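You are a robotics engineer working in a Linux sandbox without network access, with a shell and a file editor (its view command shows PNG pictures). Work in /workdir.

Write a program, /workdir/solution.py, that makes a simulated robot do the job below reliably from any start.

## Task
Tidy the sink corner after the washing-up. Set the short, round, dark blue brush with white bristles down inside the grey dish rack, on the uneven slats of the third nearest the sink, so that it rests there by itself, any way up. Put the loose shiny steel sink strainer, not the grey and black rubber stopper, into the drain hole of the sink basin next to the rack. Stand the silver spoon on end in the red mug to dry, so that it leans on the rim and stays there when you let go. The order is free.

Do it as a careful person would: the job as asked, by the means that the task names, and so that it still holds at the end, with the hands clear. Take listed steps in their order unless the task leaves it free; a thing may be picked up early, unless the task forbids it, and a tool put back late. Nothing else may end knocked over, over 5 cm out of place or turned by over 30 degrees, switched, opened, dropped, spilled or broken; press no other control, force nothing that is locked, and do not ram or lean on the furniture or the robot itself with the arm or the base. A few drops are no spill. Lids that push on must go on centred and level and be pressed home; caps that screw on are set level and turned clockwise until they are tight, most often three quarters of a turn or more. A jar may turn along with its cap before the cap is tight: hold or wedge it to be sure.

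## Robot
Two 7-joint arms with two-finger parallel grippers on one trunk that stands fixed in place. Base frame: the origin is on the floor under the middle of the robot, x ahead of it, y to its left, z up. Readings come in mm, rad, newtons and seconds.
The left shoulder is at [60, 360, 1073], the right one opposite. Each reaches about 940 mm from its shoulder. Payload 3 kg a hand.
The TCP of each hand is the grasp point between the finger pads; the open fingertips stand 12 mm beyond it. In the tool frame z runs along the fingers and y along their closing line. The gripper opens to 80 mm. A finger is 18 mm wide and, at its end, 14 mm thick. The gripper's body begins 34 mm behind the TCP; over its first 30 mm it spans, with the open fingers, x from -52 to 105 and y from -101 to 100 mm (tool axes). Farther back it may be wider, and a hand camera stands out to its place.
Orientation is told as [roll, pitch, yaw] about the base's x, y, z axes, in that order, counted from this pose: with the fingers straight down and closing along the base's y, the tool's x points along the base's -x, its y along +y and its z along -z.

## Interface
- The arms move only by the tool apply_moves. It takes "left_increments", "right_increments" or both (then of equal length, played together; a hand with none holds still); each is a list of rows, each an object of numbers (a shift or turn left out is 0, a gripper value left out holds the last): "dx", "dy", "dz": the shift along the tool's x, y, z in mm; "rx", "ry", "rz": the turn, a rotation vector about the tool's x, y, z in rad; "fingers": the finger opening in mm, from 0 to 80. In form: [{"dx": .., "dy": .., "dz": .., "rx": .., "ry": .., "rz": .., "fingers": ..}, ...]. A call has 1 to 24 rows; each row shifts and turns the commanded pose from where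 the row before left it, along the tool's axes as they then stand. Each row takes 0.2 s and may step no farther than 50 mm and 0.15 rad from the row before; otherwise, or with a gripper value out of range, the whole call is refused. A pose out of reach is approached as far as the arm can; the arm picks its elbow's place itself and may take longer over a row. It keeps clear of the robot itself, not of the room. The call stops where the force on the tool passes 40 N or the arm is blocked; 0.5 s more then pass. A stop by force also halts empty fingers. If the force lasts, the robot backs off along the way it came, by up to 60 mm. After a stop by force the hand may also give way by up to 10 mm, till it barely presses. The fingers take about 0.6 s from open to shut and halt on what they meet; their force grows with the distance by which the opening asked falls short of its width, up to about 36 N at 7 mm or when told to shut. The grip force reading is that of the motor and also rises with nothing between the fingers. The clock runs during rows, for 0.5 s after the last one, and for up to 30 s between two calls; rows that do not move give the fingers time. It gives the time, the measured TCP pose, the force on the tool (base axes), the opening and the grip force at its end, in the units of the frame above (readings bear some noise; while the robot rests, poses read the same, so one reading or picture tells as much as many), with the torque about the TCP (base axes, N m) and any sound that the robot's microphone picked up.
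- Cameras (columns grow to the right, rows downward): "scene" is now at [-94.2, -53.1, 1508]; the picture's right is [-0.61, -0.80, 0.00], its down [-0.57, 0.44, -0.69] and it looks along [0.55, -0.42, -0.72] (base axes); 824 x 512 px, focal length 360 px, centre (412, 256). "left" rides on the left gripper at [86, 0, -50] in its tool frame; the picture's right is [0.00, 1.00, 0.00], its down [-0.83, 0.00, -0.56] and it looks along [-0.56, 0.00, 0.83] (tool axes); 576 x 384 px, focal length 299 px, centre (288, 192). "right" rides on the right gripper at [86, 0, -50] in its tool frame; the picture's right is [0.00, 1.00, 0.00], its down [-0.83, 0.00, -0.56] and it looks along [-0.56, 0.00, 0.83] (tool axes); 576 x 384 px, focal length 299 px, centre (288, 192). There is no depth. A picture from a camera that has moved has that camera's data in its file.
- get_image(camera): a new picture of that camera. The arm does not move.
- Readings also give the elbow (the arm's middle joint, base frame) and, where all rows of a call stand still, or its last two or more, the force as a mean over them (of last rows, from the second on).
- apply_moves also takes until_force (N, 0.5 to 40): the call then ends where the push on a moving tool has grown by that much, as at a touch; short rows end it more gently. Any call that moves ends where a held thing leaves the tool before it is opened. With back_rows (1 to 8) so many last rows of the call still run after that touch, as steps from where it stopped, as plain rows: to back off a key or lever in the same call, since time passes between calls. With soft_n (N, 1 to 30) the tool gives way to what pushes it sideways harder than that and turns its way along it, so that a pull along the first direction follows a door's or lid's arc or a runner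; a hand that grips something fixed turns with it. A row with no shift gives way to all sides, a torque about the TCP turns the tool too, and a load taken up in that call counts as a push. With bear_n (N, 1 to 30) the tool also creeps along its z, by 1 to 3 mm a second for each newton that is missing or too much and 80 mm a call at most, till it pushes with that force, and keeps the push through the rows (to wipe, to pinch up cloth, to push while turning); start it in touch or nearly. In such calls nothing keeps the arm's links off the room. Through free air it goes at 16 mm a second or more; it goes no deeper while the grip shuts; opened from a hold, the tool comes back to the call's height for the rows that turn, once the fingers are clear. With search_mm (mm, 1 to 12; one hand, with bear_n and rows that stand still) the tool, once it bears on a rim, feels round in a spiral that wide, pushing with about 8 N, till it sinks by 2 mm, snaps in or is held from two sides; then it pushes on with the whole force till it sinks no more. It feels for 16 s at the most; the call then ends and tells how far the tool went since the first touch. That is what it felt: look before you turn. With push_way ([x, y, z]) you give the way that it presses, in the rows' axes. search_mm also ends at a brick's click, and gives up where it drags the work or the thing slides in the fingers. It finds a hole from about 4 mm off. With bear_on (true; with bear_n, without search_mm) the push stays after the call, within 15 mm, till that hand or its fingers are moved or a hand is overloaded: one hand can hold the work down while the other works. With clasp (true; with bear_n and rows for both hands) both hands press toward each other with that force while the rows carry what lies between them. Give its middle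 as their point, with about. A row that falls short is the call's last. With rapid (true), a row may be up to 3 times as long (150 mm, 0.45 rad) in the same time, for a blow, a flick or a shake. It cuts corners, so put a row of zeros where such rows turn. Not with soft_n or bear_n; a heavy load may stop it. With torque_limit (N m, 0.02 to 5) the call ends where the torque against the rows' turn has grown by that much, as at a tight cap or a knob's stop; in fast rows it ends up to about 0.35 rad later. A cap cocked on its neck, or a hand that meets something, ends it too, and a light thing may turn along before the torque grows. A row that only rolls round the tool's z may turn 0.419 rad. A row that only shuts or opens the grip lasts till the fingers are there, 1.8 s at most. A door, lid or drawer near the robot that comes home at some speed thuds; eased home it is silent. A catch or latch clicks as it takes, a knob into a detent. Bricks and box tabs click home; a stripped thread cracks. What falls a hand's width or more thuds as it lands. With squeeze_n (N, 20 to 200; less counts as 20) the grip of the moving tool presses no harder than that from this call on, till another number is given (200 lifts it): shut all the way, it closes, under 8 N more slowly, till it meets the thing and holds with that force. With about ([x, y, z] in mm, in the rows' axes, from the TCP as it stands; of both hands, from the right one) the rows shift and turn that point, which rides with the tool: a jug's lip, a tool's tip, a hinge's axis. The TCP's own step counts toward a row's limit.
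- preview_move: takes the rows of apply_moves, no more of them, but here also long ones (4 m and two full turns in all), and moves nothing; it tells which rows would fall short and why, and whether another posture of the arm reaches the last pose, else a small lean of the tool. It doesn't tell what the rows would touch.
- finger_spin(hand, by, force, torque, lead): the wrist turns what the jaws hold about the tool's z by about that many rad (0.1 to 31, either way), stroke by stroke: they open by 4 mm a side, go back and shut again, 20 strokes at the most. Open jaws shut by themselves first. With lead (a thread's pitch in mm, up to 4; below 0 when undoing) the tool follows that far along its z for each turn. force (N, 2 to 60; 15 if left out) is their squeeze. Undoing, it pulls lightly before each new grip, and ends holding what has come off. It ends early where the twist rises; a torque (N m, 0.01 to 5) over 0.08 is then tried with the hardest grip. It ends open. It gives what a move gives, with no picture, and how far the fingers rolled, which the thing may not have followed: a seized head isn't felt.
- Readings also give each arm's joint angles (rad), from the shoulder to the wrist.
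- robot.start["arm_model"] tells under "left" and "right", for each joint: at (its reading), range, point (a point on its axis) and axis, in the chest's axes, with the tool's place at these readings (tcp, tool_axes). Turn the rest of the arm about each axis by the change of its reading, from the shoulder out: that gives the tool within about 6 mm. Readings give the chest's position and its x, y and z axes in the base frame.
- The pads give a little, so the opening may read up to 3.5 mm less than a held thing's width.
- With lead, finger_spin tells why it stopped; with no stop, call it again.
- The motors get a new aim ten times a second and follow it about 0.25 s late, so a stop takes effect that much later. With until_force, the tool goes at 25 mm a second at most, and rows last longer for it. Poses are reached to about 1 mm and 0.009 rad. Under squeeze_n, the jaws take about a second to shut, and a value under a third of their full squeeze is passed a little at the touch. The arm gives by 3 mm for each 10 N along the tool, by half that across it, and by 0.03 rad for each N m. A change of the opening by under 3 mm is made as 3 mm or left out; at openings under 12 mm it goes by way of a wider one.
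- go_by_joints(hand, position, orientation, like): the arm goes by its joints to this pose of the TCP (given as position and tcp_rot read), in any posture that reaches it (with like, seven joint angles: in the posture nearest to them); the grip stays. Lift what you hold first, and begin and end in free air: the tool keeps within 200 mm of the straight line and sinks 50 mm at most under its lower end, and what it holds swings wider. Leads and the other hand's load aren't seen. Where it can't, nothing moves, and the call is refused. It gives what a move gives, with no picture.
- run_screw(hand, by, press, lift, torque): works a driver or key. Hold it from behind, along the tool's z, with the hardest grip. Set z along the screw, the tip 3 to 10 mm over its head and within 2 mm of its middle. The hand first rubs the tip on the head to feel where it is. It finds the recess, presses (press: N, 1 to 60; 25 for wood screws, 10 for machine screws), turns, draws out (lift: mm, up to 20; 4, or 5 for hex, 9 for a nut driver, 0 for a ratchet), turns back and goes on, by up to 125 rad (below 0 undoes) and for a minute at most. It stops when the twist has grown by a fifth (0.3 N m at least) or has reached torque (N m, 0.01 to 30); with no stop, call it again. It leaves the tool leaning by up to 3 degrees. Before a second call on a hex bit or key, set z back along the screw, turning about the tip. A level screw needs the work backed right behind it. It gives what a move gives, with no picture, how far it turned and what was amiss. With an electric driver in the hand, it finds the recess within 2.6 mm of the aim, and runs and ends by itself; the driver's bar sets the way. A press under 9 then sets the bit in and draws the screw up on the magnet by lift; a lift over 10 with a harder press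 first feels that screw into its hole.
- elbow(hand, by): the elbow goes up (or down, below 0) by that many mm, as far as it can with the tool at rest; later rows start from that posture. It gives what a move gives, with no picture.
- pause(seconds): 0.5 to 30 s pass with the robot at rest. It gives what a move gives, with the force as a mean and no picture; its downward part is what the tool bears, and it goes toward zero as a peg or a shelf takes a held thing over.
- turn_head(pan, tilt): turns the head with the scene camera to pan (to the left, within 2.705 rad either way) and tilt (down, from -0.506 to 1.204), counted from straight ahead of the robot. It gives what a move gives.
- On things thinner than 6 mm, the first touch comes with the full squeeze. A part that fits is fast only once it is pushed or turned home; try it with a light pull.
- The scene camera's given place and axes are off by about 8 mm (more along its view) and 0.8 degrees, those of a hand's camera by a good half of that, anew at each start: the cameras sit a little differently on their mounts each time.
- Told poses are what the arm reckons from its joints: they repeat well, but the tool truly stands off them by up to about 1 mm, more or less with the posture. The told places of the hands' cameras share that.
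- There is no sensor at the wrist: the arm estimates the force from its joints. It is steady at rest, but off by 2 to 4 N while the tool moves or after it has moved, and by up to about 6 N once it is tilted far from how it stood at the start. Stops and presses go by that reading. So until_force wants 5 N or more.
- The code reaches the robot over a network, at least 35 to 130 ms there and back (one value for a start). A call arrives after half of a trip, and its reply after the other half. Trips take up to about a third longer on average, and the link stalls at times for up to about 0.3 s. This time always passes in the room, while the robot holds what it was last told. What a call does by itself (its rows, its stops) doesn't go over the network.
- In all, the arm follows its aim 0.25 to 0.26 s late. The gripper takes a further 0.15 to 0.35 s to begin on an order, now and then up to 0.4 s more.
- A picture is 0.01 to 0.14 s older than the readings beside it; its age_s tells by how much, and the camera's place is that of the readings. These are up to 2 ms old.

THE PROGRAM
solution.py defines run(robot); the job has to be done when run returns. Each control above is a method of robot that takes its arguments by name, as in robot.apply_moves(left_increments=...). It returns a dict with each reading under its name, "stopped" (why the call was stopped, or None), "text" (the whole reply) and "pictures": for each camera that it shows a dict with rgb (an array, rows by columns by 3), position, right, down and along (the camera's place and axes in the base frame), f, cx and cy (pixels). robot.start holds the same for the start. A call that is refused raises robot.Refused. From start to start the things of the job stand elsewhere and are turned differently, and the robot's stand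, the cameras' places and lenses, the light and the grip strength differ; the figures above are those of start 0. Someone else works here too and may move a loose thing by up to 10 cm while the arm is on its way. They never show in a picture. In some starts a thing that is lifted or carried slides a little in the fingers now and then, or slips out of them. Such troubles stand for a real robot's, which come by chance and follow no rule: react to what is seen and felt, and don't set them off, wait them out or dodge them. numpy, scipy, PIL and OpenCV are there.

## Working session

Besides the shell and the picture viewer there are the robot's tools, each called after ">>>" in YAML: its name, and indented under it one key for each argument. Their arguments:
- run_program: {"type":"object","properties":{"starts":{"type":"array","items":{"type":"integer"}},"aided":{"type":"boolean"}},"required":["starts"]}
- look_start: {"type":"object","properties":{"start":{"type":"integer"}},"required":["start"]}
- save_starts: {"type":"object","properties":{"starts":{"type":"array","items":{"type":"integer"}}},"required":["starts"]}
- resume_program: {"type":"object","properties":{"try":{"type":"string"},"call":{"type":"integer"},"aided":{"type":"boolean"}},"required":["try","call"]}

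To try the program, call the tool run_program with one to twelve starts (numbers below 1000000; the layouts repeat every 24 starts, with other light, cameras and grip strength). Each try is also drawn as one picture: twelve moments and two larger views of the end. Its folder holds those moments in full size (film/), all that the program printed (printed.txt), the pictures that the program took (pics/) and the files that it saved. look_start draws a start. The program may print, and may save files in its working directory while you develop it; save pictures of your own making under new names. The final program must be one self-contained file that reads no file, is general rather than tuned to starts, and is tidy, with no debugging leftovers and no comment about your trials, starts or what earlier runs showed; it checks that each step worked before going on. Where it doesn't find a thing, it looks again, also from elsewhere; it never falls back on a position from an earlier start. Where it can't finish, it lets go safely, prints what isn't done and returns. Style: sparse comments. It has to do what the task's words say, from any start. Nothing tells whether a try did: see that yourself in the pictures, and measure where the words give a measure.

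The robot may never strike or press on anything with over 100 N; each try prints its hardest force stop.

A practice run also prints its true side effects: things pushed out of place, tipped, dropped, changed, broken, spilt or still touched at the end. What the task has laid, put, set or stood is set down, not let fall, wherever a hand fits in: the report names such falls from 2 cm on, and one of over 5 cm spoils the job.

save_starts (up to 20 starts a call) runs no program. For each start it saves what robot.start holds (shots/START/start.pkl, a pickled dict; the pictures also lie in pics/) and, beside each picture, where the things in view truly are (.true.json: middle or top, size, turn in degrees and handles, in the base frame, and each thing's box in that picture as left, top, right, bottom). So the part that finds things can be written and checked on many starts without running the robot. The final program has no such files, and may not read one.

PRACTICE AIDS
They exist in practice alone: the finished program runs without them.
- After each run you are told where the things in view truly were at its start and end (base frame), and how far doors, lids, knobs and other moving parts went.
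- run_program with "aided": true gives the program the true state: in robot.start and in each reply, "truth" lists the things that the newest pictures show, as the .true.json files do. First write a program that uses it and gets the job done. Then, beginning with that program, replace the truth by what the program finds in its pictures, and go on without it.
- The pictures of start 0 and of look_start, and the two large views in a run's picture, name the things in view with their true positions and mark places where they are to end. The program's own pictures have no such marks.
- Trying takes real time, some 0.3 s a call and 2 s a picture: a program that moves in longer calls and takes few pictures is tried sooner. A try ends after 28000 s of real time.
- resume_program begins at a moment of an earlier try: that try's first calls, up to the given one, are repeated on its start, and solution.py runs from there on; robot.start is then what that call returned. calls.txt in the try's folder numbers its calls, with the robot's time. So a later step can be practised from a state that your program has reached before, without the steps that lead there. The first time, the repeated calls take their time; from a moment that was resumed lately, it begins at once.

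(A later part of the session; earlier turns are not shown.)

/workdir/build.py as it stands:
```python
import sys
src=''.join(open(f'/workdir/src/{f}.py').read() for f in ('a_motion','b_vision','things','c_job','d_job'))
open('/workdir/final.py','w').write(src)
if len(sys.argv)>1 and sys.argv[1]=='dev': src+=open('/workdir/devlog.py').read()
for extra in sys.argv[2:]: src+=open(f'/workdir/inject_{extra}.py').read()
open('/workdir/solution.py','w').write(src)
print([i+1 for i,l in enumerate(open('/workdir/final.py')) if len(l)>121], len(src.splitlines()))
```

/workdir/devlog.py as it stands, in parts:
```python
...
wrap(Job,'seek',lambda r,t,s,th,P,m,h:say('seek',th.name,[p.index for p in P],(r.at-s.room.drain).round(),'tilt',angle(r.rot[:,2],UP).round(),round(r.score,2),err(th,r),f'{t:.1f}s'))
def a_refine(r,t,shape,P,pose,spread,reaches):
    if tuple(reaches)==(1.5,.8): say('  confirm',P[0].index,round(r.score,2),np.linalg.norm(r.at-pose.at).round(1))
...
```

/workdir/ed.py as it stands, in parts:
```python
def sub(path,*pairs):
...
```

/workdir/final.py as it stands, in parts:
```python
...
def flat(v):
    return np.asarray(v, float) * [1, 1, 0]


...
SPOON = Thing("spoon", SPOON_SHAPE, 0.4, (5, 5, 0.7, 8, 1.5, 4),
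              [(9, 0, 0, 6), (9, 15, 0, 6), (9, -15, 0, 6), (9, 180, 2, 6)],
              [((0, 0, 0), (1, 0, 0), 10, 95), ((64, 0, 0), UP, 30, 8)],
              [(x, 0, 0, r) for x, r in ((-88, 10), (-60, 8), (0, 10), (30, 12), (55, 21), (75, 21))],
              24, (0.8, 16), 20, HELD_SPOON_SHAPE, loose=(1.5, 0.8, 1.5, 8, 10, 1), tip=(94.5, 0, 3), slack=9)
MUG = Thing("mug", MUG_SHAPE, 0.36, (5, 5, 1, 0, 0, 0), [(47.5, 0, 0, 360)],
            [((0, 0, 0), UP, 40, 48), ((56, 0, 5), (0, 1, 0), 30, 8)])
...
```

```bash
cd /workdir && cat src/d_job.py; cat rep.py
```

```text
# ---------------------------------------------------------------- looking

class Eyes:
    """Takes pictures from good places."""

    def __init__(self, body):
        self.body = body
        self.head = np.array(body.state["pictures"]["scene"]["position"])
        self.mounts = {}

    def picture(self, camera):
        body, arm = self.body, self.body.arms.get(camera)
        data = body.call("get_image", camera=camera)["pictures"][camera]
        fingers = finger_corners(*body.pose(arm), body.width(arm)) if arm else ()
        return Picture(data, self.mounts.get(camera, np.zeros(6)), fingers)

    def glance(self, target):
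        x, y, z = target - self.head
        self.body.call("turn_head", pan=float(np.arctan2(y, x)), tilt=float(min(np.arctan2(-z, np.hypot(x, y)), 1.2)))
        return self.picture("scene")

    def view(self, arm, target, distance, way=UP, taken=()):
        """A hand camera's picture of the target, from about that way but apart from those taken."""
        room = self.body.room

        def build(x):
            yaw, tilt, roll, far = x.T
            back = heading(yaw, tilt)
            rot = turn(back, roll) @ aim(CAMERA_ALONG, -back)
            sight = target + back[:, None] * (far[:, None] * np.linspace(0.3, 1, 6))[..., None]
            cost = (angle(back, way) / 22) ** 2 + ((far - distance) / 25) ** 2
            cost += (np.maximum(25 - room.gap(sight, ignore=[SPOON, STRAINER]).min(1), 0) / 6) ** 2
            for picture in taken:
                cost += (np.maximum(40 - angle(back, -picture.axes[:, 2]), 0) / 7) ** 2
            return (sight[:, -1] - rot @ CAMERA_AT)[:, None], rot[:, None], cost

        bounds = [(-180, 180), (0, 65), (-180, 180), (0.8 * distance, 1.5 * distance)]
        plan = self.body.choose(arm, bounds, build, 80, margin=30, stay=1.2)
        if plan is None:
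            raise OutOfSight(f"the {arm.side} hand finds no place to look from")
        self.body.travel(arm, plan.q)
        return self.picture(arm.side)

    def views(self, arm, target, distance, way=UP, taken=()):
        first = self.view(arm, target, distance, way, taken)
        return [first, self.view(arm, target, distance, way, [first])]

    def calibrate(self, arm):
        """Find how the arm's camera sits on its mount; gives the pictures of the counter that it took."""
        middle = self.body.room.drain + [-160, 480, COUNTER_Z]
        pictures, offset = [], None
        for y, distance in ((-80, 300), (10, 210), (90, 300), (-40, 230), (50, 260)):
            pictures.append(self.view(arm, middle + [-10, y, 0], distance, UP, pictures[-3:]))
            offset = mount_offset(pictures, middle) if len(pictures) > 2 else None
            if offset is not None:
                break
        self.mounts[arm.side] = np.zeros(6) if offset is None else offset
        for picture in pictures:
            picture.mount(self.mounts[arm.side])
        return pictures


# ---------------------------------------------------------------- the job

STATIONS = np.array([(225, 0, MAT_Z), (-170, 370, COUNTER_Z), (-170, 620, COUNTER_Z), (0, 0, BASIN_Z),
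                     (105, 400, SLATS_Z), (-230, 100, DECK_Z), (50, 770, COUNTER_Z)])
NO_TURN = np.eye(3)[None]
Load = namedtuple("Load", "thing grasp width held")


class Job:
    def __init__(self, robot):
        self.body = Body(robot)
        self.eyes = Eyes(self.body)
        self.room = None
        self.arm = None
        self.load = None
        self.places = {}
        self.checked = {}
        self.spoon_tried = False

    # ------------------------------------------------------------ getting ready

    def clear_view(self):
        """Draw both hands back and out to the sides."""
        rows = {}
        for arm, side in zip(self.body.arms.values(), (-1, 1)):
            p, rot = self.body.pose(arm)
            back, out = np.array([300, p[1], 1250]), np.array([280, 600 * side, 1220])
            rows[f"{arm.side}_increments"] = [dict(zip(("dx", "dy", "dz"), (rot.T @ leg / n).tolist()))
                                              for leg, n in ((back - p, 9), (out - back, 15)) for _ in range(n)]
        self.body.call("apply_moves", **rows)

    def find_kitchen(self):
        pictures = [self.eyes.picture("scene")]
        poses = each_with_each(spread_out(np.array([600, -350, COUNTER_Z]), (300, 600), 10), NO_TURN)
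        for y in (-100, 400, -600):
            pictures.append(self.eyes.glance(np.array([600, y, COUNTER_Z])))
            fit = search(KITCHEN_SHAPE, pictures, *poses, (20, 20, 15, 1, 1, 1), 12, 3)[0]
            if fit.score > 0.5:
                self.room = self.body.room = Room(fit.at)
                return
        raise Trouble("the sink was not found")

    def find_fixture(self, name, shape, middle, distance):
        pictures = []
        for half in (51, 99, 150):
            pictures += self.eyes.views(self.arm, middle, distance)
            poses = each_with_each(spread_out(middle, half, 3), NO_TURN)
            fit = max(search(shape, pictures, *poses, (2, 2, 1, 0, 0, 1), 2, count=8),
                      key=lambda fit: fit.score - np.linalg.norm(fit.at - middle) / 1000)
            if fit.score > 0.28:
                return flat(fit.at)
        raise Trouble(f"the {name} was not found")

    def survey(self):
        self.clear_view()
        self.find_kitchen()
        room = self.room
        counter = room.drain + [-100, 450, COUNTER_Z]
        self.spot(MUG, [self.eyes.glance(counter)], counter, (200, 420))
        self.use(self.body.arms["right"])
        room.drain = self.find_fixture("drain", DRAIN_SHAPE, room.drain + UP * DRAIN_Z, 240)
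        room.rack = self.find_fixture("rack", RACK_SHAPE, Room(room.drain).rack + UP * SLATS_Z, 370)
        ledge = room.drain + [220, 40, MAT_Z]
        pictures = self.eyes.views(self.arm, ledge, 340)
        for thing in (STOPPER, BRUSH, STRAINER):
            self.spot(thing, pictures, ledge, (110, 220))

    def park(self):
        """Move the working arm out of the other's way and the head's view."""
        if self.arm is None:
            return
        side = [1, 1 if self.arm.side == "left" else -1, 1]

        def build(x):
            cost = ((x[:, :3] - [280, 600, 1200]) ** 2).sum(1) / 100 ** 2 + (x[:, 3] / 60) ** 2
            return (x[:, :3] * side)[:, None], (turn(UP, x[:, 3]) @ TOOL_DOWN)[:, None], cost

        sights = [(self.eyes.head, self.room.drain + station) for station in STATIONS[:4]]
        bounds = [(150, 420), (450, 800), (1120, 1320), (-90, 90)]
        plan = self.body.choose(self.arm, bounds, build, 80, margin=50, sights=sights)
        if plan is None:
            raise Trouble(f"no place to park the {self.arm.side} arm")
        self.body.travel(self.arm, plan.q)
        self.arm = None

    def use(self, arm):
        if arm is not self.arm:
            self.park()
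            self.arm = arm
        if arm.side not in self.eyes.mounts:
            pictures = self.eyes.calibrate(arm)
            if SPOON not in self.places:
                self.spot(SPOON, pictures, self.room.drain + [-170, 540, COUNTER_Z], (120, 300))

    def look_at(self, target, distance, way=UP, taken=()):
        """Two pictures from the nearer hand."""
        self.use(min(self.body.arms.values(),
                     key=lambda arm: np.linalg.norm(flat(target - arm.shoulder)) - 300 * (arm is self.arm)))
        if self.body.width(self.arm) < 70:
            self.body.grip(self.arm, 80)
        return self.eyes.views(self.arm, target, distance, way, taken)

    # ------------------------------------------------------------ finding things

    def note(self, thing, pose):
        self.places[thing] = pose
        self.room.things[thing] = thing.solids(pose)

    def seek(self, thing, pictures, middle, half):
        """The best fit of a thing at rest round the middle."""
        room = self.room
        places = spread_out(middle, half, 6)
        places[:, 2] = room.support(places)
        free = (room.over_top(places) > 0) & (room.gap(places + 25 * UP, ignore=[thing]) > 3)
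        free &= np.linalg.norm(flat(places) - room.drain, axis=1) > 70
        if thing is STRAINER and STOPPER in self.places:
            free &= np.linalg.norm(flat(places - self.places[STOPPER].at), axis=1) > 50
        fits = [Fit(middle, np.eye(3), 0)]
        if free.any():
            fits += search(thing.shape, pictures, *thing.resting(places[free]), thing.play)
        if thing is STRAINER and np.linalg.norm(flat(middle) - room.drain) < 150:
            fits += search(thing.shape, pictures, *in_drain(room.drain), np.multiply(thing.play, 0.5), 1.5, count=6)
        if thing is SPOON and self.spoon_tried:
            mug = self.seek(MUG, pictures, self.places[MUG].at, 114)
            if mug.score > MUG.sure:
                fits += search(DEEP_SPOON_SHAPE, pictures, *in_mug(mug), (3, 3, 3, 20, 5, 5), 2.5, 0.7, 8)
        fit = max(fits, key=lambda fit: fit.score)
        if thing is MUG:
            poses = each_with_each(fit.at[None], turn(UP, np.arange(0, 360, 6)))
            fit = fit._replace(rot=poses[1][match(HANDLE_SHAPE, pictures, *poses, 3).argmax()])
        return fit

    def spot(self, thing, pictures, middle, half):
        """Note where the thing seems to be in pictures from afar."""
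        fit = self.seek(thing, pictures, middle, half)
        if fit.score > 0.8 * thing.sure:
            self.note(thing, fit)

    def inspect(self, thing, guess):
        """Measure the thing from close by; tells whether it is round about the guess."""
        earlier = []
        for _ in range(4):
            way = unit(UP + guess.rot[:, 2] * (thing is STRAINER and guess.rot[2, 2] > 0))
            pictures = self.look_at(guess.at, 190 if thing in (BRUSH, STRAINER) else 230, way, earlier)
            fit = self.seek(thing, earlier + pictures, guess.at, 114)
            if fit.score > thing.sure * (0.9 if earlier else 1.1) and np.linalg.norm(fit.at - guess.at) < 60:
                self.note(thing, fit)
                return True
            if fit.score > 0.8 * thing.sure:
                guess = fit
            elif earlier:
                break
            earlier = pictures
        return False

    def find(self, thing):
        """Look where the thing was last, then all over the corner."""
        last = self.places.get(thing)
        with contextlib.suppress(OutOfSight):
            if last and self.inspect(thing, last):
                return self.places[thing]
        stations = self.room.drain + STATIONS
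        start = last.at if last else stations[1 if thing in (SPOON, MUG) else 0]
        for station in sorted(stations, key=lambda station: np.linalg.norm(flat(station - start))):
            with contextlib.suppress(OutOfSight):
                guess = self.seek(thing, self.look_at(station, 320), station, 198)
                if guess.score > 0.75 * thing.sure and self.inspect(thing, guess):
                    return self.places[thing]
        raise NotFound(f"the {thing.name} was not found")

    def confirm(self, thing):
        """Make sure that the thing still lies where it was measured."""
        pose, picture = self.places[thing], self.eyes.picture(self.arm.side)
        fit = refine(thing.shape, [picture], pose, np.multiply(thing.play, 0.3), (1.5, 0.8))
        before = self.checked.get(thing)
        disproved = before is not None and np.linalg.norm(before - pose.at) < 4
        if not disproved and (fit.score < 0.8 * thing.sure or np.linalg.norm(fit.at - pose.at) > 6):
            self.checked[thing] = pose.at
            raise Trouble(f"the {thing.name} is not where it was")

    # ------------------------------------------------------------ holding things

    def hold(self, load):
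        self.load, self.arm.load = load, load.thing.bulk(load.held)

    def let_go(self, width=None):
        """Open the fingers and note where the load has gone."""
        thing, held = self.load.thing, self.load.held
        p, rot = self.body.pose(self.arm)
        self.load, self.arm.load = None, np.zeros((0, 4))
        self.note(thing, Pose(p + rot @ held.at, rot @ held.rot))
        self.body.grip(self.arm, width or thing.opening)

    def check_grip(self):
        if not self.load or self.body.width(self.arm) > self.load.thing.widths[0]:
            return
        thing = self.load.thing
        self.let_go()
        below = flat(self.places[thing].at)
        self.note(thing, Pose(below + UP * (self.room.support(below) + thing.rests[0][0]), self.places[thing].rot))
        raise Trouble(f"the {thing.name} has slipped out of the fingers")

    def check_load(self):
        """See how the load sits between the fingers; tells whether that has changed."""
        self.check_grip()
        thing, held = self.load.thing, self.load.held
        if not thing.loose:
            return False
        (p, rot), pictures = self.body.pose(self.arm), [self.eyes.picture(self.arm.side)]
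        known = Pose(p + rot @ held.at, rot @ held.rot)
        pinch = ([0, 0, 6] - held.at) @ held.rot
        tried = displaced(known, rng.normal(size=(12000, 6)) * thing.loose, pinch)
        play = np.maximum(np.divide(thing.loose, 4), 0.4)

        def strayed(fit, point):
            return np.linalg.norm(fit.at - known.at + (fit.rot - known.rot) @ point)

        fit = max((refine(thing.held_shape, pictures, guess, play, (1, 0.6, 0.4), pinch)
                   for guess in [known] + shortlist(thing.held_shape, pictures, *tried, 6, 0.8)),
                  key=lambda fit: fit.score - strayed(fit, thing.tip) / 1000 - strayed(fit, pinch) / 100)
        shifted = strayed(fit, thing.tip) > thing.slack
        if shifted:
            self.hold(self.load._replace(held=Pose(rot.T @ (fit.at - p), rot.T @ fit.rot)))
        return shifted

    def pick(self, thing, grasp):
        if grasp is None:
            raise Trouble(f"no way to take hold of the {thing.name}")
        body, arm = self.body, grasp.arm
        self.use(arm)
        body.grip(arm, thing.opening)
        with body.close_in(grasp, 3 if thing is SPOON else None):
            self.confirm(thing)
            body.move(arm, grasp.poses[3:1:-1], 15)
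            self.confirm(thing)
            p, rot = grasp.poses[0]
            body.move(arm, [grasp.poses[1], (p - 5 * UP * (thing is SPOON), rot)], 4, touch=6)
            if np.linalg.norm(body.pose(arm)[0] - p) > 7:
                raise Trouble(f"the hand met something on its way to the {thing.name}")
            if thing is SPOON:
                body.shift(arm, UP)
            width = body.grip(arm, 0, squeeze_n=thing.squeeze)
            if not thing.widths[0] < width < thing.widths[1]:
                body.grip(arm, thing.opening)
                raise Trouble(f"the fingers missed the {thing.name}")
            (p, rot), pose = body.pose(arm), self.places[thing]
            closing = np.array([0, 1, 0]) * np.copysign(1, rot[:, 1] @ pose.rot[:, 1])
            held = Pose((pose.at - p) @ rot * [1, 0, 1], square(rot.T @ pose.rot[:, 2], closing))
            self.hold(Load(thing, grasp, width, held))
            del self.room.things[thing]
            body.shift(arm, 12 * UP, step=10)
        self.check_load()

    def lower(self, plan, beyond=10):
        """Down a plan's chain till the load rests; gives how far short of the plan that was."""
        body = self.body
        (p, rot), (above, _) = plan.poses[:2]
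        body.move(plan.arm, [plan.poses[1], (p + beyond * unit(p - above), rot)], 4, touch=6)
        self.check_grip()
        return (body.pose(plan.arm)[0] - p)[2]

    def put(self, planner, settle, target_moved=lambda: False):
        """Carry the load to its place, planning anew while it or its target shifts."""
        thing = self.load.thing
        for replans in range(3, -1, -1):
            if self.body.width(self.arm) < 0.6 * self.load.width:
                self.set_aside(None)
                raise Trouble(f"the {thing.name} has twisted between the fingers")
            plan = planner(self.body, self.arm, self.load.held)
            if plan is None:
                self.set_aside(None)
                raise Trouble(f"no way to set the {thing.name} down")
            with self.body.close_in(plan):
                if any([self.check_load() and replans, target_moved()]):
                    continue
                self.body.move(self.arm, plan.poses[3:1:-1], 15)
                if any([self.check_load() and replans, target_moved()]):
                    continue
                return settle(plan)
        raise Trouble(f"the place for the {thing.name} keeps shifting")

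    def set_aside(self, plan, width=None):
        """Set the load down on the way, to be taken anew; without a plan, where it was picked up."""
        plan = plan or self.load.grasp
        with self.body.close_in(plan):
            self.check_grip()
            self.body.move(self.arm, plan.poses[3:1:-1], 15)
            self.lower(plan)
            self.let_go(width)

    # ------------------------------------------------------------ the three steps; each tells whether it is done

    def brush(self):
        if not self.load:
            pose = self.find(BRUSH)
            x, y, z = pose.at - self.room.rack
            if abs(x) < 128 and -168 < y < -35 and z < SLATS_Z + 60:
                return True
            self.pick(BRUSH, brush_grasp(self.body, self.arm, pose))

        def settle(plan):
            if self.lower(plan) > 30:
                raise Trouble("the brush met something above the slats")
            self.let_go()

        self.put(brush_set_down, settle)
        return False

    def strainer(self):
        if not self.load:
            pose = self.find(STRAINER)
            if pose.at[2] < SEATED_Z + 6 and angle(pose.rot[:, 2], UP) < 9:
                return True
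            self.pick(STRAINER, (strainer_grasp if pose.rot[2, 2] > -0.5 else pin_grasp)(self.body, self.arm, pose))
        slant = angle(self.load.held.rot[:, 2], -UP)
        if slant > 100:
            self.set_aside(strainer_tip_back(self.body, self.arm, self.load.held), 70)
            return False
        seat = slant < 25

        def settle(plan):
            short = self.lower(plan)
            if short > 35:
                raise Trouble("the strainer met something above the drain")
            if seat and short > 12:
                self.feel_for_hole(plan)
            self.let_go()

        self.put(functools.partial(strainer_set_down, seat=seat), settle)
        return False

    def feel_for_hole(self, plan):
        """Dab the strainer's pin round about till it sinks into the hole of the drain."""
        body, arm = self.body, self.arm
        (p, rot), seat = body.pose(arm), plan.poses[0][0][2]
        for aside in np.vstack([3 * heading(np.arange(0, 360, 60)), 5.5 * heading(np.arange(15, 360, 30))]):
            body.move(arm, [(body.pose(arm)[0] + 6 * UP, rot), (p + aside + 5 * UP, rot)], 6)
            body.move(arm, [(flat(p + aside) + UP * (seat - 5), rot)], 2, touch=5)
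            if body.pose(arm)[0][2] < seat + 10:
                return

    def spoon(self):
        if not self.load:
            if self.spoon_tried:
                self.room.things[SPOON] = [(self.places[MUG].at + 80 * UP, UP, 95, 48)]
            spoon = self.find(SPOON)
            if spoon.at[2] > MUG_FLOOR_Z + 60:
                return True
            mug = self.find(MUG)
            self.park()
            self.aim_head_at_mug()
            grasp, way_round = self.best_spoon_grasp(spoon, mug)
            self.spoon_tried = True
            self.pick(SPOON, grasp)
            if way_round:
                self.set_aside(way_round)
                return False

        def settle(plan):
            if self.lower(plan, 3) > 20:
                raise Trouble("the spoon met something above the floor of the mug")
            self.let_go()
            p, rot = self.body.pose(self.arm)
            self.body.move(self.arm, [(point, rot) for point in off_the_handle(p, rot)], 15)

        self.put(lambda *known: spoon_set_down(*known, self.places[MUG]), settle, self.mug_moved)
        return False

    def best_spoon_grasp(self, spoon, mug):
        """A grasp that also serves at the mug, or else any grasp and a place where the spoon would lie better."""
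        body, detour = self.body, 30
        options = [(np.inf, None, None)]
        for anyhow, arm, flip in itertools.product((False, True), body.arms.values(), (1, -1)):
            needless = anyhow and min(option[0] for option in options) < detour
            grasp = None if needless else spoon_grasp(body, arm, spoon, flip, anyhow)
            if grasp:
                p, rot = grasp.poses[0]
                held = Pose(rot.T @ (spoon.at - p), rot.T @ spoon.rot)
                down = spoon_in_the_open(body, arm, held, grasp) if anyhow else spoon_set_down(body, arm, held, mug)
                if down:
                    options.append((grasp.cost + down.cost + detour * anyhow, grasp, down if anyhow else None))
        return min(options, key=lambda option: option[0])[1:]

    def mug_seen_by_head(self, picture):
        places = spread_out(self.places[MUG].at - UP * MUG.rests[0][0], 132, 6)
        return search(MUG.shape, [picture], *MUG.resting(places), MUG.play, 5, 1.5, 3)[0]

    def aim_head_at_mug(self):
        """Turn the head to the mug and line its camera up with the hand's measure."""
        mug = self.places[MUG]
        self.eyes.mounts.pop("scene", None)
        picture = self.eyes.glance(mug.at)
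        error = mug.at - self.mug_seen_by_head(picture).at
        if np.linalg.norm(error) > 40:
            raise Trouble("the mug is not where it was")
        self.eyes.mounts["scene"] = np.r_[error @ picture.told, 0, 0, 0]

    def mug_moved(self):
        mug, fit = self.places[MUG], self.mug_seen_by_head(self.eyes.picture("scene"))
        moved = fit.score > 1.3 * MUG.sure and np.linalg.norm(flat(fit.at - mug.at)) > 8
        if moved:
            self.note(MUG, Pose(flat(fit.at) + UP * mug.at[2], mug.rot))
        return moved

    def attempt(self, step):
        """Repeat a step till it is seen to be done."""
        patience = 10
        while patience > 0:
            try:
                self.check_grip()
                if step():
                    return True
                patience -= 1
            except Trouble as trouble:
                print(f"{step.__name__}: {trouble}")
                patience -= 5 if isinstance(trouble, NotFound) else 1
        if self.load:
            with contextlib.suppress(Trouble):
                self.set_aside(None)
        return False


def run(robot):
    job = Job(robot)
    left = {job.brush: "the brush is not in the rack", job.strainer: "the strainer is not in the drain",
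            job.spoon: "the spoon is not in the mug"}
    try:
        job.survey()
        for step in list(left):
            if not job.load and job.attempt(step):
                del left[step]
        job.park()
    except Trouble as trouble:
        print(trouble)
    print("Not done: " + "; ".join(left.values()) + "." if left else "Done.")
import sys,glob,re
for f in sorted(glob.glob(f'/workdir/runs/{sys.argv[1]}*/dev.txt')):
    n=k0=0; print("==",f.split('/')[-2])
    for l in open(f):
        w=l.split()
        keep=any(k in l for k in("TROUBLE","stopped go",'CHANGED','ROUTE','DEVIATES' if sys.argv[1]>'029' else 'xx','LEANT','FELT','NONE'))
        m=re.search(r'err \[(.*?)\] (\d+)d',l)
        if m:
            e=[float(x) for x in m.group(1).split()]
            if 'seek' in l and len(re.search(r'\[(.*?)\]',l).group(1).split())==2 and (max(map(abs,e))>3.2 or int(m.group(2))>6): keep=True
            if 'load' in l and (max(map(abs,e))>4 or int(m.group(2))>6): keep=True
        m=re.search(r'cost ([\d.]+)',l)
        if m and float(m.group(1))>25 and 'spoon' not in l: keep=True
        m=re.search(r'lowered (\S+)',l)
        if m and abs(float(m.group(1)))>5: keep=True
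        n+=keep and "seek" in l
        if 'NONE' in l: k0=globals().get('k0',0)+1; keep=k0<5
        if keep and ("seek" not in l or n<5): print(l.rstrip().replace("; the commanded pose is now the measured one","")[:150])
```

```bash
cd /workdir && sed -i 's/def a_refine(r,t,shape,P,pose,spread,reaches):/def a_refine(r,t,shape,P,pose,spread,reaches,*a):/' devlog.py && python build.py dev spoon
```

```text
[] 1748
```

>>> run_program:
  starts: [114,116,119]
  aided: true

```text
start 114: the program ran to its end; ended at 453 s after 253 calls; force stops 0; side effects: none; picture: runs/031_start114/film.png
truly, at the start (base frame, mm): palm brush middle [917.0, -352.0, 958.0], turned -6.0 degrees; dish rack top [769.0, -36.0, 941.0], turned -90.0 degrees; basket strainer middle [921.0, -445.0, 951.0], turned -89.0 degrees; basket drain hole top [659.0, -399.0, 728.0], turned -90.0 degrees; spoon middle [481.0, 79.0, 919.0], turned 60.0 degrees; red mug top [446.0, -117.0, 917.0], turned 35.0 degrees; mug middle [461.0, -107.0, 957.0], turned 35.0 degrees; pull-down spray head middle [736.0, -419.0, 1147.0], slid to -0.0 (shut 0.0, open 75.0)
truly, at the end (base frame, mm): palm brush middle [917.0, -352.0, 958.0], turned -6.0 degrees; dish rack top [769.0, -36.0, 941.0], turned -90.0 degrees; basket strainer middle [921.0, -445.0, 951.0], turned -89.0 degrees; basket drain hole top [659.0, -399.0, 728.0], turned -90.0 degrees; spoon middle [467.0, -134.0, 993.0], turned 139.0 degrees; red mug top [446.0, -117.0, 917.0], turned 35.0 degrees
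truly, parts that move: pull-down spray head slides from 0 (shut) to 75 (open) mm: -0 at the start, -0 to -0 on the way, -0 at the end; tap spout turns from -45 (shut) to 48 (open) degrees: -45.1 at the start, -45.1 to -45.1 on the way, -45.1 at the end; brush soap button slides from 0 (shut) to 6 (open) mm: -0 at the start, -0 to -0 on the way, -0 at the end; tap lever turns from 0 (shut) to 42 (open) degrees: -0 at the start, -0 to -0 on the way, -0 at the end; tap heat knob turns from 0 (shut) to 90 (open) degrees: -0 at the start, -0 to -0 on the way, -0 at the end; pan cupboard door turns from 0 (shut) to 108 (open) degrees: 0 at the start, 0 to 0 on the way, 0 at the end
spoon: the fingers missed the spoon
spoon: the spoon has twisted between the fingers
Done.

start 116: the program ran to its end; ended at 385 s after 220 calls; force stops 0; side effects: none; picture: runs/031_start116/film.png
truly, at the start (base frame, mm): palm brush middle [767.0, -301.0, 958.0], turned -6.0 degrees; dish rack top [619.0, 14.0, 941.0], turned -90.0 degrees; basket strainer middle [771.0, -395.0, 951.0], turned -89.0 degrees; basket drain hole top [509.0, -349.0, 728.0], turned -90.0 degrees; spoon middle [305.0, 212.0, 919.0], turned 82.0 degrees; pull-down spray head middle [586.0, -369.0, 1147.0], slid to -0.0 (shut 0.0, open 75.0); tap spout middle [691.0, -471.0, 1252.0], turned to -45.1 degrees (shut -45.0, open 48.0); dish rack middle [639.0, 115.0, 979.0], turned -90.0 degrees; rack cutlery cup middle [812.0, -8.0, 969.0], turned -90.0 degrees; brush soap button middle [772.0, -254.0, 957.0], slid to -0.0 (shut 0.0, open 6.0); mug middle [291.0, -49.0, 957.0], turned 76.0 degrees; disposer stopper middle [742.0, -176.0, 930.0], turned -90.0 degrees
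truly, at the end (base frame, mm): palm brush middle [767.0, -301.0, 958.0], turned -6.0 degrees; dish rack top [619.0, 14.0, 941.0], turned -90.0 degrees; basket strainer middle [771.0, -395.0, 951.0], turned -89.0 degrees; basket drain hole top [509.0, -349.0, 728.0], turned -90.0 degrees; spoon middle [300.0, -89.0, 992.0], turned 121.0 degrees; tea towel middle [431.0, 425.0, 913.0], its own corners [[305.0, 515.0, 911.0], [303.0, 509.0, 913.0], [313.0, 510.0, 914.0], [314.0, 513.0, 916.0]], 26% lying open; pull-down spray head middle [586.0, -369.0, 1147.0], slid to -0.0 (shut 0.0, open 75.0); tap spout middle [691.0, -471.0, 1252.0], turned to -45.1 degrees (shut -45.0, open 48.0)
truly, parts that move: pull-down spray head slides from 0 (shut) to 75 (open) mm: -0 at the start, -0 to -0 on the way, -0 at the end; tap spout turns from -45 (shut) to 48 (open) degrees: -45.1 at the start, -45.1 to -45.1 on the way, -45.1 at the end; brush soap button slides from 0 (shut) to 6 (open) mm: -0 at the start, -0 to -0 on the way, -0 at the end; tap lever turns from 0 (shut) to 42 (open) degrees: -0 at the start, -0 to -0 on the way, -0 at the end; tap heat knob turns from 0 (shut) to 90 (open) degrees: -0 at the start, -0 to -0 on the way, -0 at the end; pan cupboard door turns from 0 (shut) to 108 (open) degrees: 0 at the start, 0 to 0 on the way, 0 at the end
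spoon: the spoon is not where it was
spoon: the fingers missed the spoon
Done.

start 119: the program ran to its end; ended at 476 s after 270 calls; force stops 0; side effects: none; picture: runs/031_start119/film.png
truly, at the start (base frame, mm): palm brush middle [817.0, -152.0, 958.0], turned -6.0 degrees; dish rack top [669.0, 164.0, 941.0], turned -90.0 degrees; basket strainer middle [821.0, -245.0, 951.0], turned -89.0 degrees; basket drain hole top [559.0, -199.0, 728.0], turned -90.0 degrees; spoon middle [343.0, 261.0, 919.0], turned 178.0 degrees; dish rack middle [689.0, 264.0, 979.0], turned -90.0 degrees; mug middle [376.0, 94.0, 957.0], turned 168.0 degrees; rack cutlery cup middle [862.0, 142.0, 969.0], turned -90.0 degrees; pull-down spray head middle [636.0, -219.0, 1147.0], slid to -0.0 (shut 0.0, open 75.0)
truly, at the end (base frame, mm): palm brush middle [817.0, -152.0, 958.0], turned -6.0 degrees; dish rack top [669.0, 164.0, 941.0], turned -90.0 degrees; basket strainer middle [821.0, -245.0, 951.0], turned -89.0 degrees; basket drain hole top [559.0, -199.0, 728.0], turned -90.0 degrees; spoon middle [416.0, 75.0, 992.0], turned 148.0 degrees; tea towel middle [481.0, 575.0, 913.0], its own corners [[355.0, 665.0, 911.0], [353.0, 659.0, 913.0], [363.0, 660.0, 914.0], [364.0, 663.0, 916.0]], 26% lying open
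truly, parts that move: pull-down spray head slides from 0 (shut) to 75 (open) mm: -0 at the start, -0 to -0 on the way, -0 at the end; tap spout turns from -45 (shut) to 48 (open) degrees: -45.1 at the start, -45.1 to -45.1 on the way, -45.1 at the end; tap lever turns from 0 (shut) to 42 (open) degrees: -0 at the start, -0 to -0 on the way, -0 at the end; tap heat knob turns from 0 (shut) to 90 (open) degrees: -0 at the start, -0 to -0 on the way, -0 at the end; brush soap button slides from 0 (shut) to 6 (open) mm: -0 at the start, -0 to -0 on the way, -0 at the end; spray button slides from 0 (shut) to 2 (open) mm: -0 at the start, -0 to -0 on the way, -0 at the end; pan cupboard door turns from 0 (shut) to 108 (open) degrees: 0 at the start, 0 to 0 on the way, 0 at the end
spoon: the fingers missed the spoon
Done.
```

```bash
cd /workdir && for s in 114 116 119; do echo == $s; grep -v 'spoon_grasp\|spoon_in_the_open\|spoon_set_down' runs/031_start$s/dev.txt | cut -c1-150 | sed -n '9,200p'; done
```

```text
== 114
50 seek brush [10, 11] [258.  48. 958.] tilt 90.0 0.76 err [-0.6  3.1 -0. ] 1d 1.6s
50 seek strainer [10, 11] [262. -46. 951.] tilt 45.0 0.35 err [-0.6  1.5  0.4] 2d 1.5s
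60 seek spoon [12, 13] [-178.  478.  919.] tilt 4.0 0.53 err [-0.6  2.1 -0.4] 3d 2.2s
68 seek mug [14, 15] [-214.  281.  958.] tilt 0.0 0.47 err [-0.8  1.9  1.2] 1d 0.8s
74   head 16 [-5.  -4.8 -0.1] 0.79
74 FORCED right [ 19. -24. -26.] 12 [-178.6  480.7    6.3] 2
92   confirm 17 0.76 1.7
94   confirm 18 0.71 1.6
103   load 19  [-13.8  -0.   25.6] w 5.5 err [2.3 0.8 0.9] 1d
112   lowered 1.9 w 5.5
124 seek mug [20, 21] [-213.  283.  957.] tilt 0.0 0.28 err [0.5 3.1 0.4] 31d 0.3s
124 seek spoon [20, 21] [-180.  481.  919.] tilt 14.0 0.49 err [-0.7  2.  -0.4] 0d 2.5s
131 seek mug [22, 23] [-214.  281.  958.] tilt 0.0 0.5 err [-1.   2.   1.1] 1d 0.6s
138   head 24 [-5.3 -4.9  0.6] 0.8
138 FORCED left [ 14.8   4.  -31. ] 22 [-179.3  481.4    1.9] 9
159 mount left 3 [-4.  -1.5 10.  -3.6 -6.7  6.6]
164   confirm 28 0.55 1.9
166   confirm 29 0.57 1.4
185 seek mug [30, 31] [-209.  287.  957.] tilt 0.0 0.18 err [3.9 7.  0.3] 61d 0.2s
185 seek spoon [30, 31] [-173.  475.  919.] tilt 16.0 0.39 err [ 2.3 -2.1 -0.3] 2d 1.4s
197 seek mug [30, 31, 32, 33] [-212.  281.  956.] tilt 0.0 0.63 err [ 1.   1.4 -0.8] 1d 0.6s
197 seek spoon [30, 31, 32, 33] [-170.  480.  920.] tilt 157.0 0.41 err [4.5 2.6 0.6] 6d 4.9s
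207 seek mug [34, 35] [-213.  281.  958.] tilt 0.0 0.48 err [0.4 1.5 0.9] 1d 0.7s
215   head 36 [-6.  -4.5  0.2] 0.8
215 FORCED left [20.7  1.  -0. ] 10 [-173.4  480.4  -20.6] 1
246   confirm 37 0.56 2.6
249   confirm 38 0.38 2.2
259   load 39  [-21.    0.    4.3] w 5.9 err [2.7 1.2 0.5] 3d
259   ROUTE [ 9.9 25. ] 10.0 2.2s
268   lowered 1.0 w 5.9
281 seek mug [40, 41] [-189.  266.  957.] tilt 0.0 0.08 err [ 24.3 -13.8   0.1] 25d 0.3s
281 seek spoon [40, 41] [-177.  484.  918.] tilt 12.0 0.58 err [ 1.8  1.9 -1.1] 1d 2.5s
288 seek mug [42, 43] [-213.  281.  958.] tilt 0.0 0.51 err [0.3 1.6 0.9] 1d 0.7s
294   head 44 [-6.1 -4.6  0.2] 0.8
309   confirm 45 0.63 0.3
312   confirm 46 0.61 0.4
322   load 47 CHANGED [26.   2.1 19.2] w 2.0 err [ 1.3 -5.7  8.2] 10d
330   lowered 7.4 w 2.0
336   ROUTE [-8.2 30.1] -8.0 0.5s
346 seek mug [48, 49] [-212.  282.  957.] tilt 0.0 0.14 err [1.4 2.7 0. ] 43d 0.3s
346 seek spoon [48, 49] [-189.  495.  920.] tilt 3.0 0.43 err [1.  1.3 0.7] 2d 2.3s
359 seek mug [48, 49, 50, 51] [-213.  282.  956.] tilt 0.0 0.27 err [-0.   2.1 -0.9] 37d 0.6s
359 seek spoon [48, 49, 50, 51] [-189.  495.  919.] tilt 4.0 0.46 err [0.8 1.  0.2] 2d 4.4s
367 seek mug [52, 53] [-212.  281.  958.] tilt 0.0 0.51 err [0.5 1.4 1.2] 1d 0.7s
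374   head 54 [-6.3 -4.5  0.1] 0.8
387   confirm 55 0.51 1.6
388   confirm 56 0.58 0.7
398   load 57  [27.1 -0.  26.4] w 9.4 err [0.6 0.9 0. ] 0d
405   load 58  [27.1 -0.  26.4] w 9.4 err [0.4 1.7 0.9] 1d
405   head 59 [-0.1  0.7  0.7] 0.83
408   load 60  [27.1 -0.  26.4] w 9.4 err [0.5 0.8 0.4] 1d
408   head 61 [ 0.4 -0.6 -1.5] 0.71
413   lowered -1.4 w 9.4
429 seek mug [62, 63] [-213.  281.  958.] tilt 0.0 0.48 err [0.3 1.7 1.4] 1d 0.3s
429 seek spoon [62, 63] [-192.  264.  993.] tilt 54.0 0.37 err [ 0.2  1.  -0. ] 2d 1.9s
442 seek mug [62, 63, 64, 65] [-213.  281.  958.] tilt 0.0 0.5 err [0.5 1.6 0.9] 1d 0.6s
442 seek spoon [62, 63, 64, 65] [-192.  264.  992.] tilt 54.0 0.42 err [ 0.1  1.3 -0.6] 2d 4.1s
452 end
== 116
54 seek brush [10, 11] [258.  48. 956.] tilt 90.0 0.83 err [ 0.3  1.3 -1.7] 1d 1.7s
54 seek strainer [10, 11] [262. -47. 950.] tilt 44.0 0.4 err [ 0.6 -0.1 -1.1] 1d 1.6s
76 mount left 3 [ -4.4   3.5  -5.2 -12.8   3.5   2.1]
80 seek spoon [15, 16] [-200.  558.  918.] tilt 2.0 0.39 err [ 4.1 -2.2 -1.2] 5d 1.9s
88 seek spoon [15, 16, 17, 18] [-203.  561.  919.] tilt 3.0 0.49 err [ 1.   1.3 -0. ] 4d 3.4s
99 seek mug [19, 20] [-222.  281.  957.] tilt 0.0 0.53 err [ 0.1  0.5 -0.1] 4d 0.8s
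107   head 21 [-10.6  -5.5  -1.8] 0.79
107 FORCED right [ 15.    5.5 -31. ] 22 [-202.7  556.2   -6.9] 9
132   confirm 22 0.59 0.3
134   confirm 23 0.04 3.1
134 TROUBLE confirm the spoon is not where it was w 23.8
151 seek mug [24, 25] [-219.  407.  958.] tilt 0.0 0.03 err [  3.3 126.1   1. ] 50d 0.4s
151 seek spoon [24, 25] [-127.  541.  919.] tilt 5.0 0.52 err [ 1.9 -0.2 -0.3] 1d 2.5s
162 seek mug [24, 25, 26, 27] [-133.  164.  805.] tilt 0.0 0.03 err [  90.  -117.2 -152.3] 16d 0.2s
162 seek spoon [24, 25, 26, 27] [-129.  541.  919.] tilt 14.0 0.55 err [0.3 0.1 0.2] 2d 3.5s
170 seek mug [28, 29] [-222.  281.  957.] tilt 0.0 0.52 err [ 0.2  0.6 -0.1] 2d 0.6s
176   head 30 [-10.7  -5.6  -1.6] 0.78
213   confirm 31 0.42 3.0
215   confirm 32 0.4 3.0
234 seek mug [33, 34] [-102.  396.  958.] tilt 0.0 0.03 err [120.3 115.4   0.6] 22d 0.4s
234 seek spoon [33, 34] [-124.  542.  919.] tilt 13.0 0.55 err [0.3 1.6 0.5] 1d 2.1s
242 seek mug [35, 36] [-223.  283.  958.] tilt 0.0 0.51 err [-0.2  2.   0.9] 2d 0.6s
249   head 37 [-11.1  -6.7  -1.5] 0.77
270   confirm 38 0.42 0.9
272   confirm 39 0.41 1.2
282   load 40 CHANGED [-11.1   3.5  21.1] w 2.0 err [10.8  6.9 -1.7] 10d
290   lowered 4.7 w 2.0
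302 seek mug [41, 42] [-218.  289.  957.] tilt 0.0 0.07 err [4.6 7.7 0.3] 10d 0.3s
302 seek spoon [41, 42] [-147.  544.  919.] tilt 14.0 0.56 err [0.9 1.8 0.1] 1d 2.2s
308 seek mug [43, 44] [-223.  283.  958.] tilt 0.0 0.55 err [-0.   1.9  0.6] 2d 0.6s
314   head 45 [-11.1  -6.7  -1.5] 0.77
326   confirm 46 0.58 2.0
327   confirm 47 0.56 1.2
336   load 48  [27.9 -0.  25.6] w 9.0 err [1.5 1.3 0.1] 4d
336   ROUTE [14.2 42.5] 14.0 2.1s
344   load 49 CHANGED [25.1  0.2 29.3] w 9.0 err [ 2.7 -1.2 -3.3] 6d
344   head 50 [ 1.  -0.  -1.4] 0.74
349   load 51 CHANGED [28.3  0.7 26.8] w 9.0 err [ 0.8  2.3 -2.5] 3d
349   head 52 [ 1.   0.2 -1. ] 0.66
354   load 53  [28.3  0.7 26.8] w 9.0 err [ 0.6  1.7 -3.3] 4d
354   head 54 [ 0.9  0.2 -1. ] 0.67
356   load 55  [28.3  0.7 26.8] w 9.0 err [ 0.1  2.2 -3. ] 3d
356   head 56 [ 0.2  0.9 -0.5] 0.48
361   lowered -3.1 w 9.0
378 seek mug [57, 58] [-222.  281.  957.] tilt 0.0 0.51 err [ 0.2  0.2 -0.5] 4d 0.4s
378 seek spoon [57, 58] [-209.  260.  989.] tilt 55.0 0.52 err [-0.2  1.3 -3.5] 1d 2.0s
385 end
== 119
61 seek brush [10, 11] [257.  49. 958.] tilt 89.0 0.74 err [-0.3  2.8  0. ] 1d 1.6s
61 seek strainer [10, 11] [261. -46. 952.] tilt 45.0 0.34 err [-0.5  1.4  1. ] 1d 1.5s
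84 mount left 3 [-3.9 -1.7 -5.2 -1.5  0.4  0.3]
88 seek spoon [15, 16] [-216.  459.  919.] tilt 4.0 0.51 err [ 0.6  0.2 -0.4] 2d 1.7s
93 seek mug [17, 18] [-165.  288.  957.] tilt 0.0 0.5 err [-0.3 -0.1 -0. ] 0d 0.8s
101   head 19 [-15.   -5.1   0.9] 0.84
101 FORCED right [ 19. -24. -26.] 12 [-214.4  469.7   67.2] 3
120   confirm 20 0.52 1.0
123   confirm 21 0.6 0.4
132   load 22 CHANGED [-12.6  -4.6  30.5] w 1.7 err [ 0.4  5.7 -7. ] 7d
147   lowered 5.5 w 1.7
150   ROUTE [-48.9  90.3] -49.0 0.4s
169 seek mug [23, 24] [-165.  288.  955.] tilt 0.0 0.55 err [ 0.4 -0.1 -1.6] 0d 0.5s
169 seek spoon [23, 24] [-207.  470.  918.] tilt 15.0 0.55 err [ 0.8  0.9 -0.7] 0d 2.5s
178 seek mug [25, 26] [-165.  288.  957.] tilt 0.0 0.55 err [-0.   0.  -0.1] 0d 0.7s
184   head 27 [-14.5  -5.    0.5] 0.84
184 FORCED right [15.  4. 31.] 25 [-207.3  469.6   14.8] 9
206   confirm 28 0.54 1.5
208   confirm 29 0.53 0.4
238 seek mug [30, 31] [-165.  289.  956.] tilt 0.0 0.33 err [ 0.3  0.7 -1.1] 0d 0.3s
238 seek spoon [30, 31] [-201.  468.  919.] tilt 2.0 0.48 err [ 2.6  2.  -0.4] 3d 1.8s
244 seek mug [32, 33] [-165.  288.  956.] tilt 0.0 0.51 err [-0.   0.2 -0.5] 0d 0.6s
250   head 34 [-14.8  -5.2   1. ] 0.84
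250 FORCED left [  9.1 -46.   14. ] 15 [-200.8  467.9   15.5] 1
270   confirm 35 0.39 1.4
272   confirm 36 0.55 0.9
281   load 37 CHANGED [-6.5  1.9 21.8] w 5.4 err [ 2.8 -4.9 -5.8] 24d
281   ROUTE [ 2.5 11.9] 2.0 2.0s
298   lowered 1.6 w 5.4
303   ROUTE [-41.3  31.2] -41.0 0.6s
308 DEVIATES [-0.43, -1.2, -0.13, 2.35, -0.71, 1.69, -0.49] [-0.52, 0.02, 0.13, 0.04, 0.3, -0.24, -0.31]
317 seek mug [38, 39] [-165.  289.  957.] tilt 0.0 0.85 err [-0.2  1.3 -0.1] 0d 0.4s
317 seek spoon [38, 39] [-203.  469.  918.] tilt 14.0 0.54 err [ 0.6  0.2 -1.1] 0d 2.6s
326 seek mug [40, 41] [-165.  288.  957.] tilt 0.0 0.51 err [ 0.1  0.3 -0.1] 0d 0.6s
333   head 42 [-15.   -5.4   0.4] 0.81
333 FORCED right [19.   1.   0.1] 3 [-202.8  468.8   -0. ] 1
353   confirm 43 0.4 1.2
356   confirm 44 0.5 0.7
366   load 45  [-18.2  -0.    5. ] w 5.4 err [-0.6  0.1 -0.6] 0d
373   lowered -0.1 w 5.4
377   ROUTE [-21.4 154.9] -21.0 0.4s
394 seek mug [46, 47] [-166.  289.  956.] tilt 0.0 0.9 err [-0.4  0.8 -0.8] 0d 0.3s
394 seek spoon [46, 47] [-204.  468.  918.] tilt 13.0 0.59 err [ 0.5  0.3 -0.9] 2d 2.3s
403 seek mug [48, 49] [-165.  289.  957.] tilt 0.0 0.52 err [ 0.1  0.7 -0.4] 0d 0.6s
409   head 50 [-14.3  -5.7   0.4] 0.83
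424   confirm 51 0.54 0.2
426   confirm 52 0.56 0.3
435   load 53 CHANGED [27.9 -1.  30. ] w 9.2 err [-0.7 -0.6 -1.8] 6d
444   load 54  [27.9 -1.  30. ] w 9.2 err [ 0.8  0.3 -1.1] 6d
444   head 55 [-0.6  0.   0.5] 0.8
447   load 56  [27.9 -1.  30. ] w 9.2 err [ 0.6  0.3 -1.6] 5d
447   head 57 [-2.4  0.4 -0.4] 0.43
452   lowered -3.3 w 9.2
468 seek mug [58, 59] [-165.  288.  957.] tilt 0.0 0.51 err [ 0.1  0.3 -0.4] 0d 0.3s
468 seek spoon [58, 59] [-142.  274.  991.] tilt 54.0 0.45 err [ 1.   1.2 -1.2] 1d 2.2s
476 end
```

```bash
cd /workdir && cat ed.py && python - <<'E'
from ed import sub
sub('src/d_job.py',("""            if self.spoon_tried:
                self.room.things[SPOON]""","""            if self.spoon_tried and np.linalg.norm(flat(self.places[SPOON].at - self.places[MUG].at)) < 70:
                self.room.things[SPOON]"""))
E
python build.py dev drop
```

```text
def sub(path,*pairs):
    path='/workdir/'+path; s=open(path).read()
    for a,b in pairs:
        if isinstance(a,tuple):
            i=s.index(a[0]); j=s.index(a[1],i) if a[1] else len(s); s=s[:i]+b+s[j:]
        else:
            assert a in s,(path,a); s=s.replace(a,b)
    open(path,'w').write(s)
[] 1754
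```

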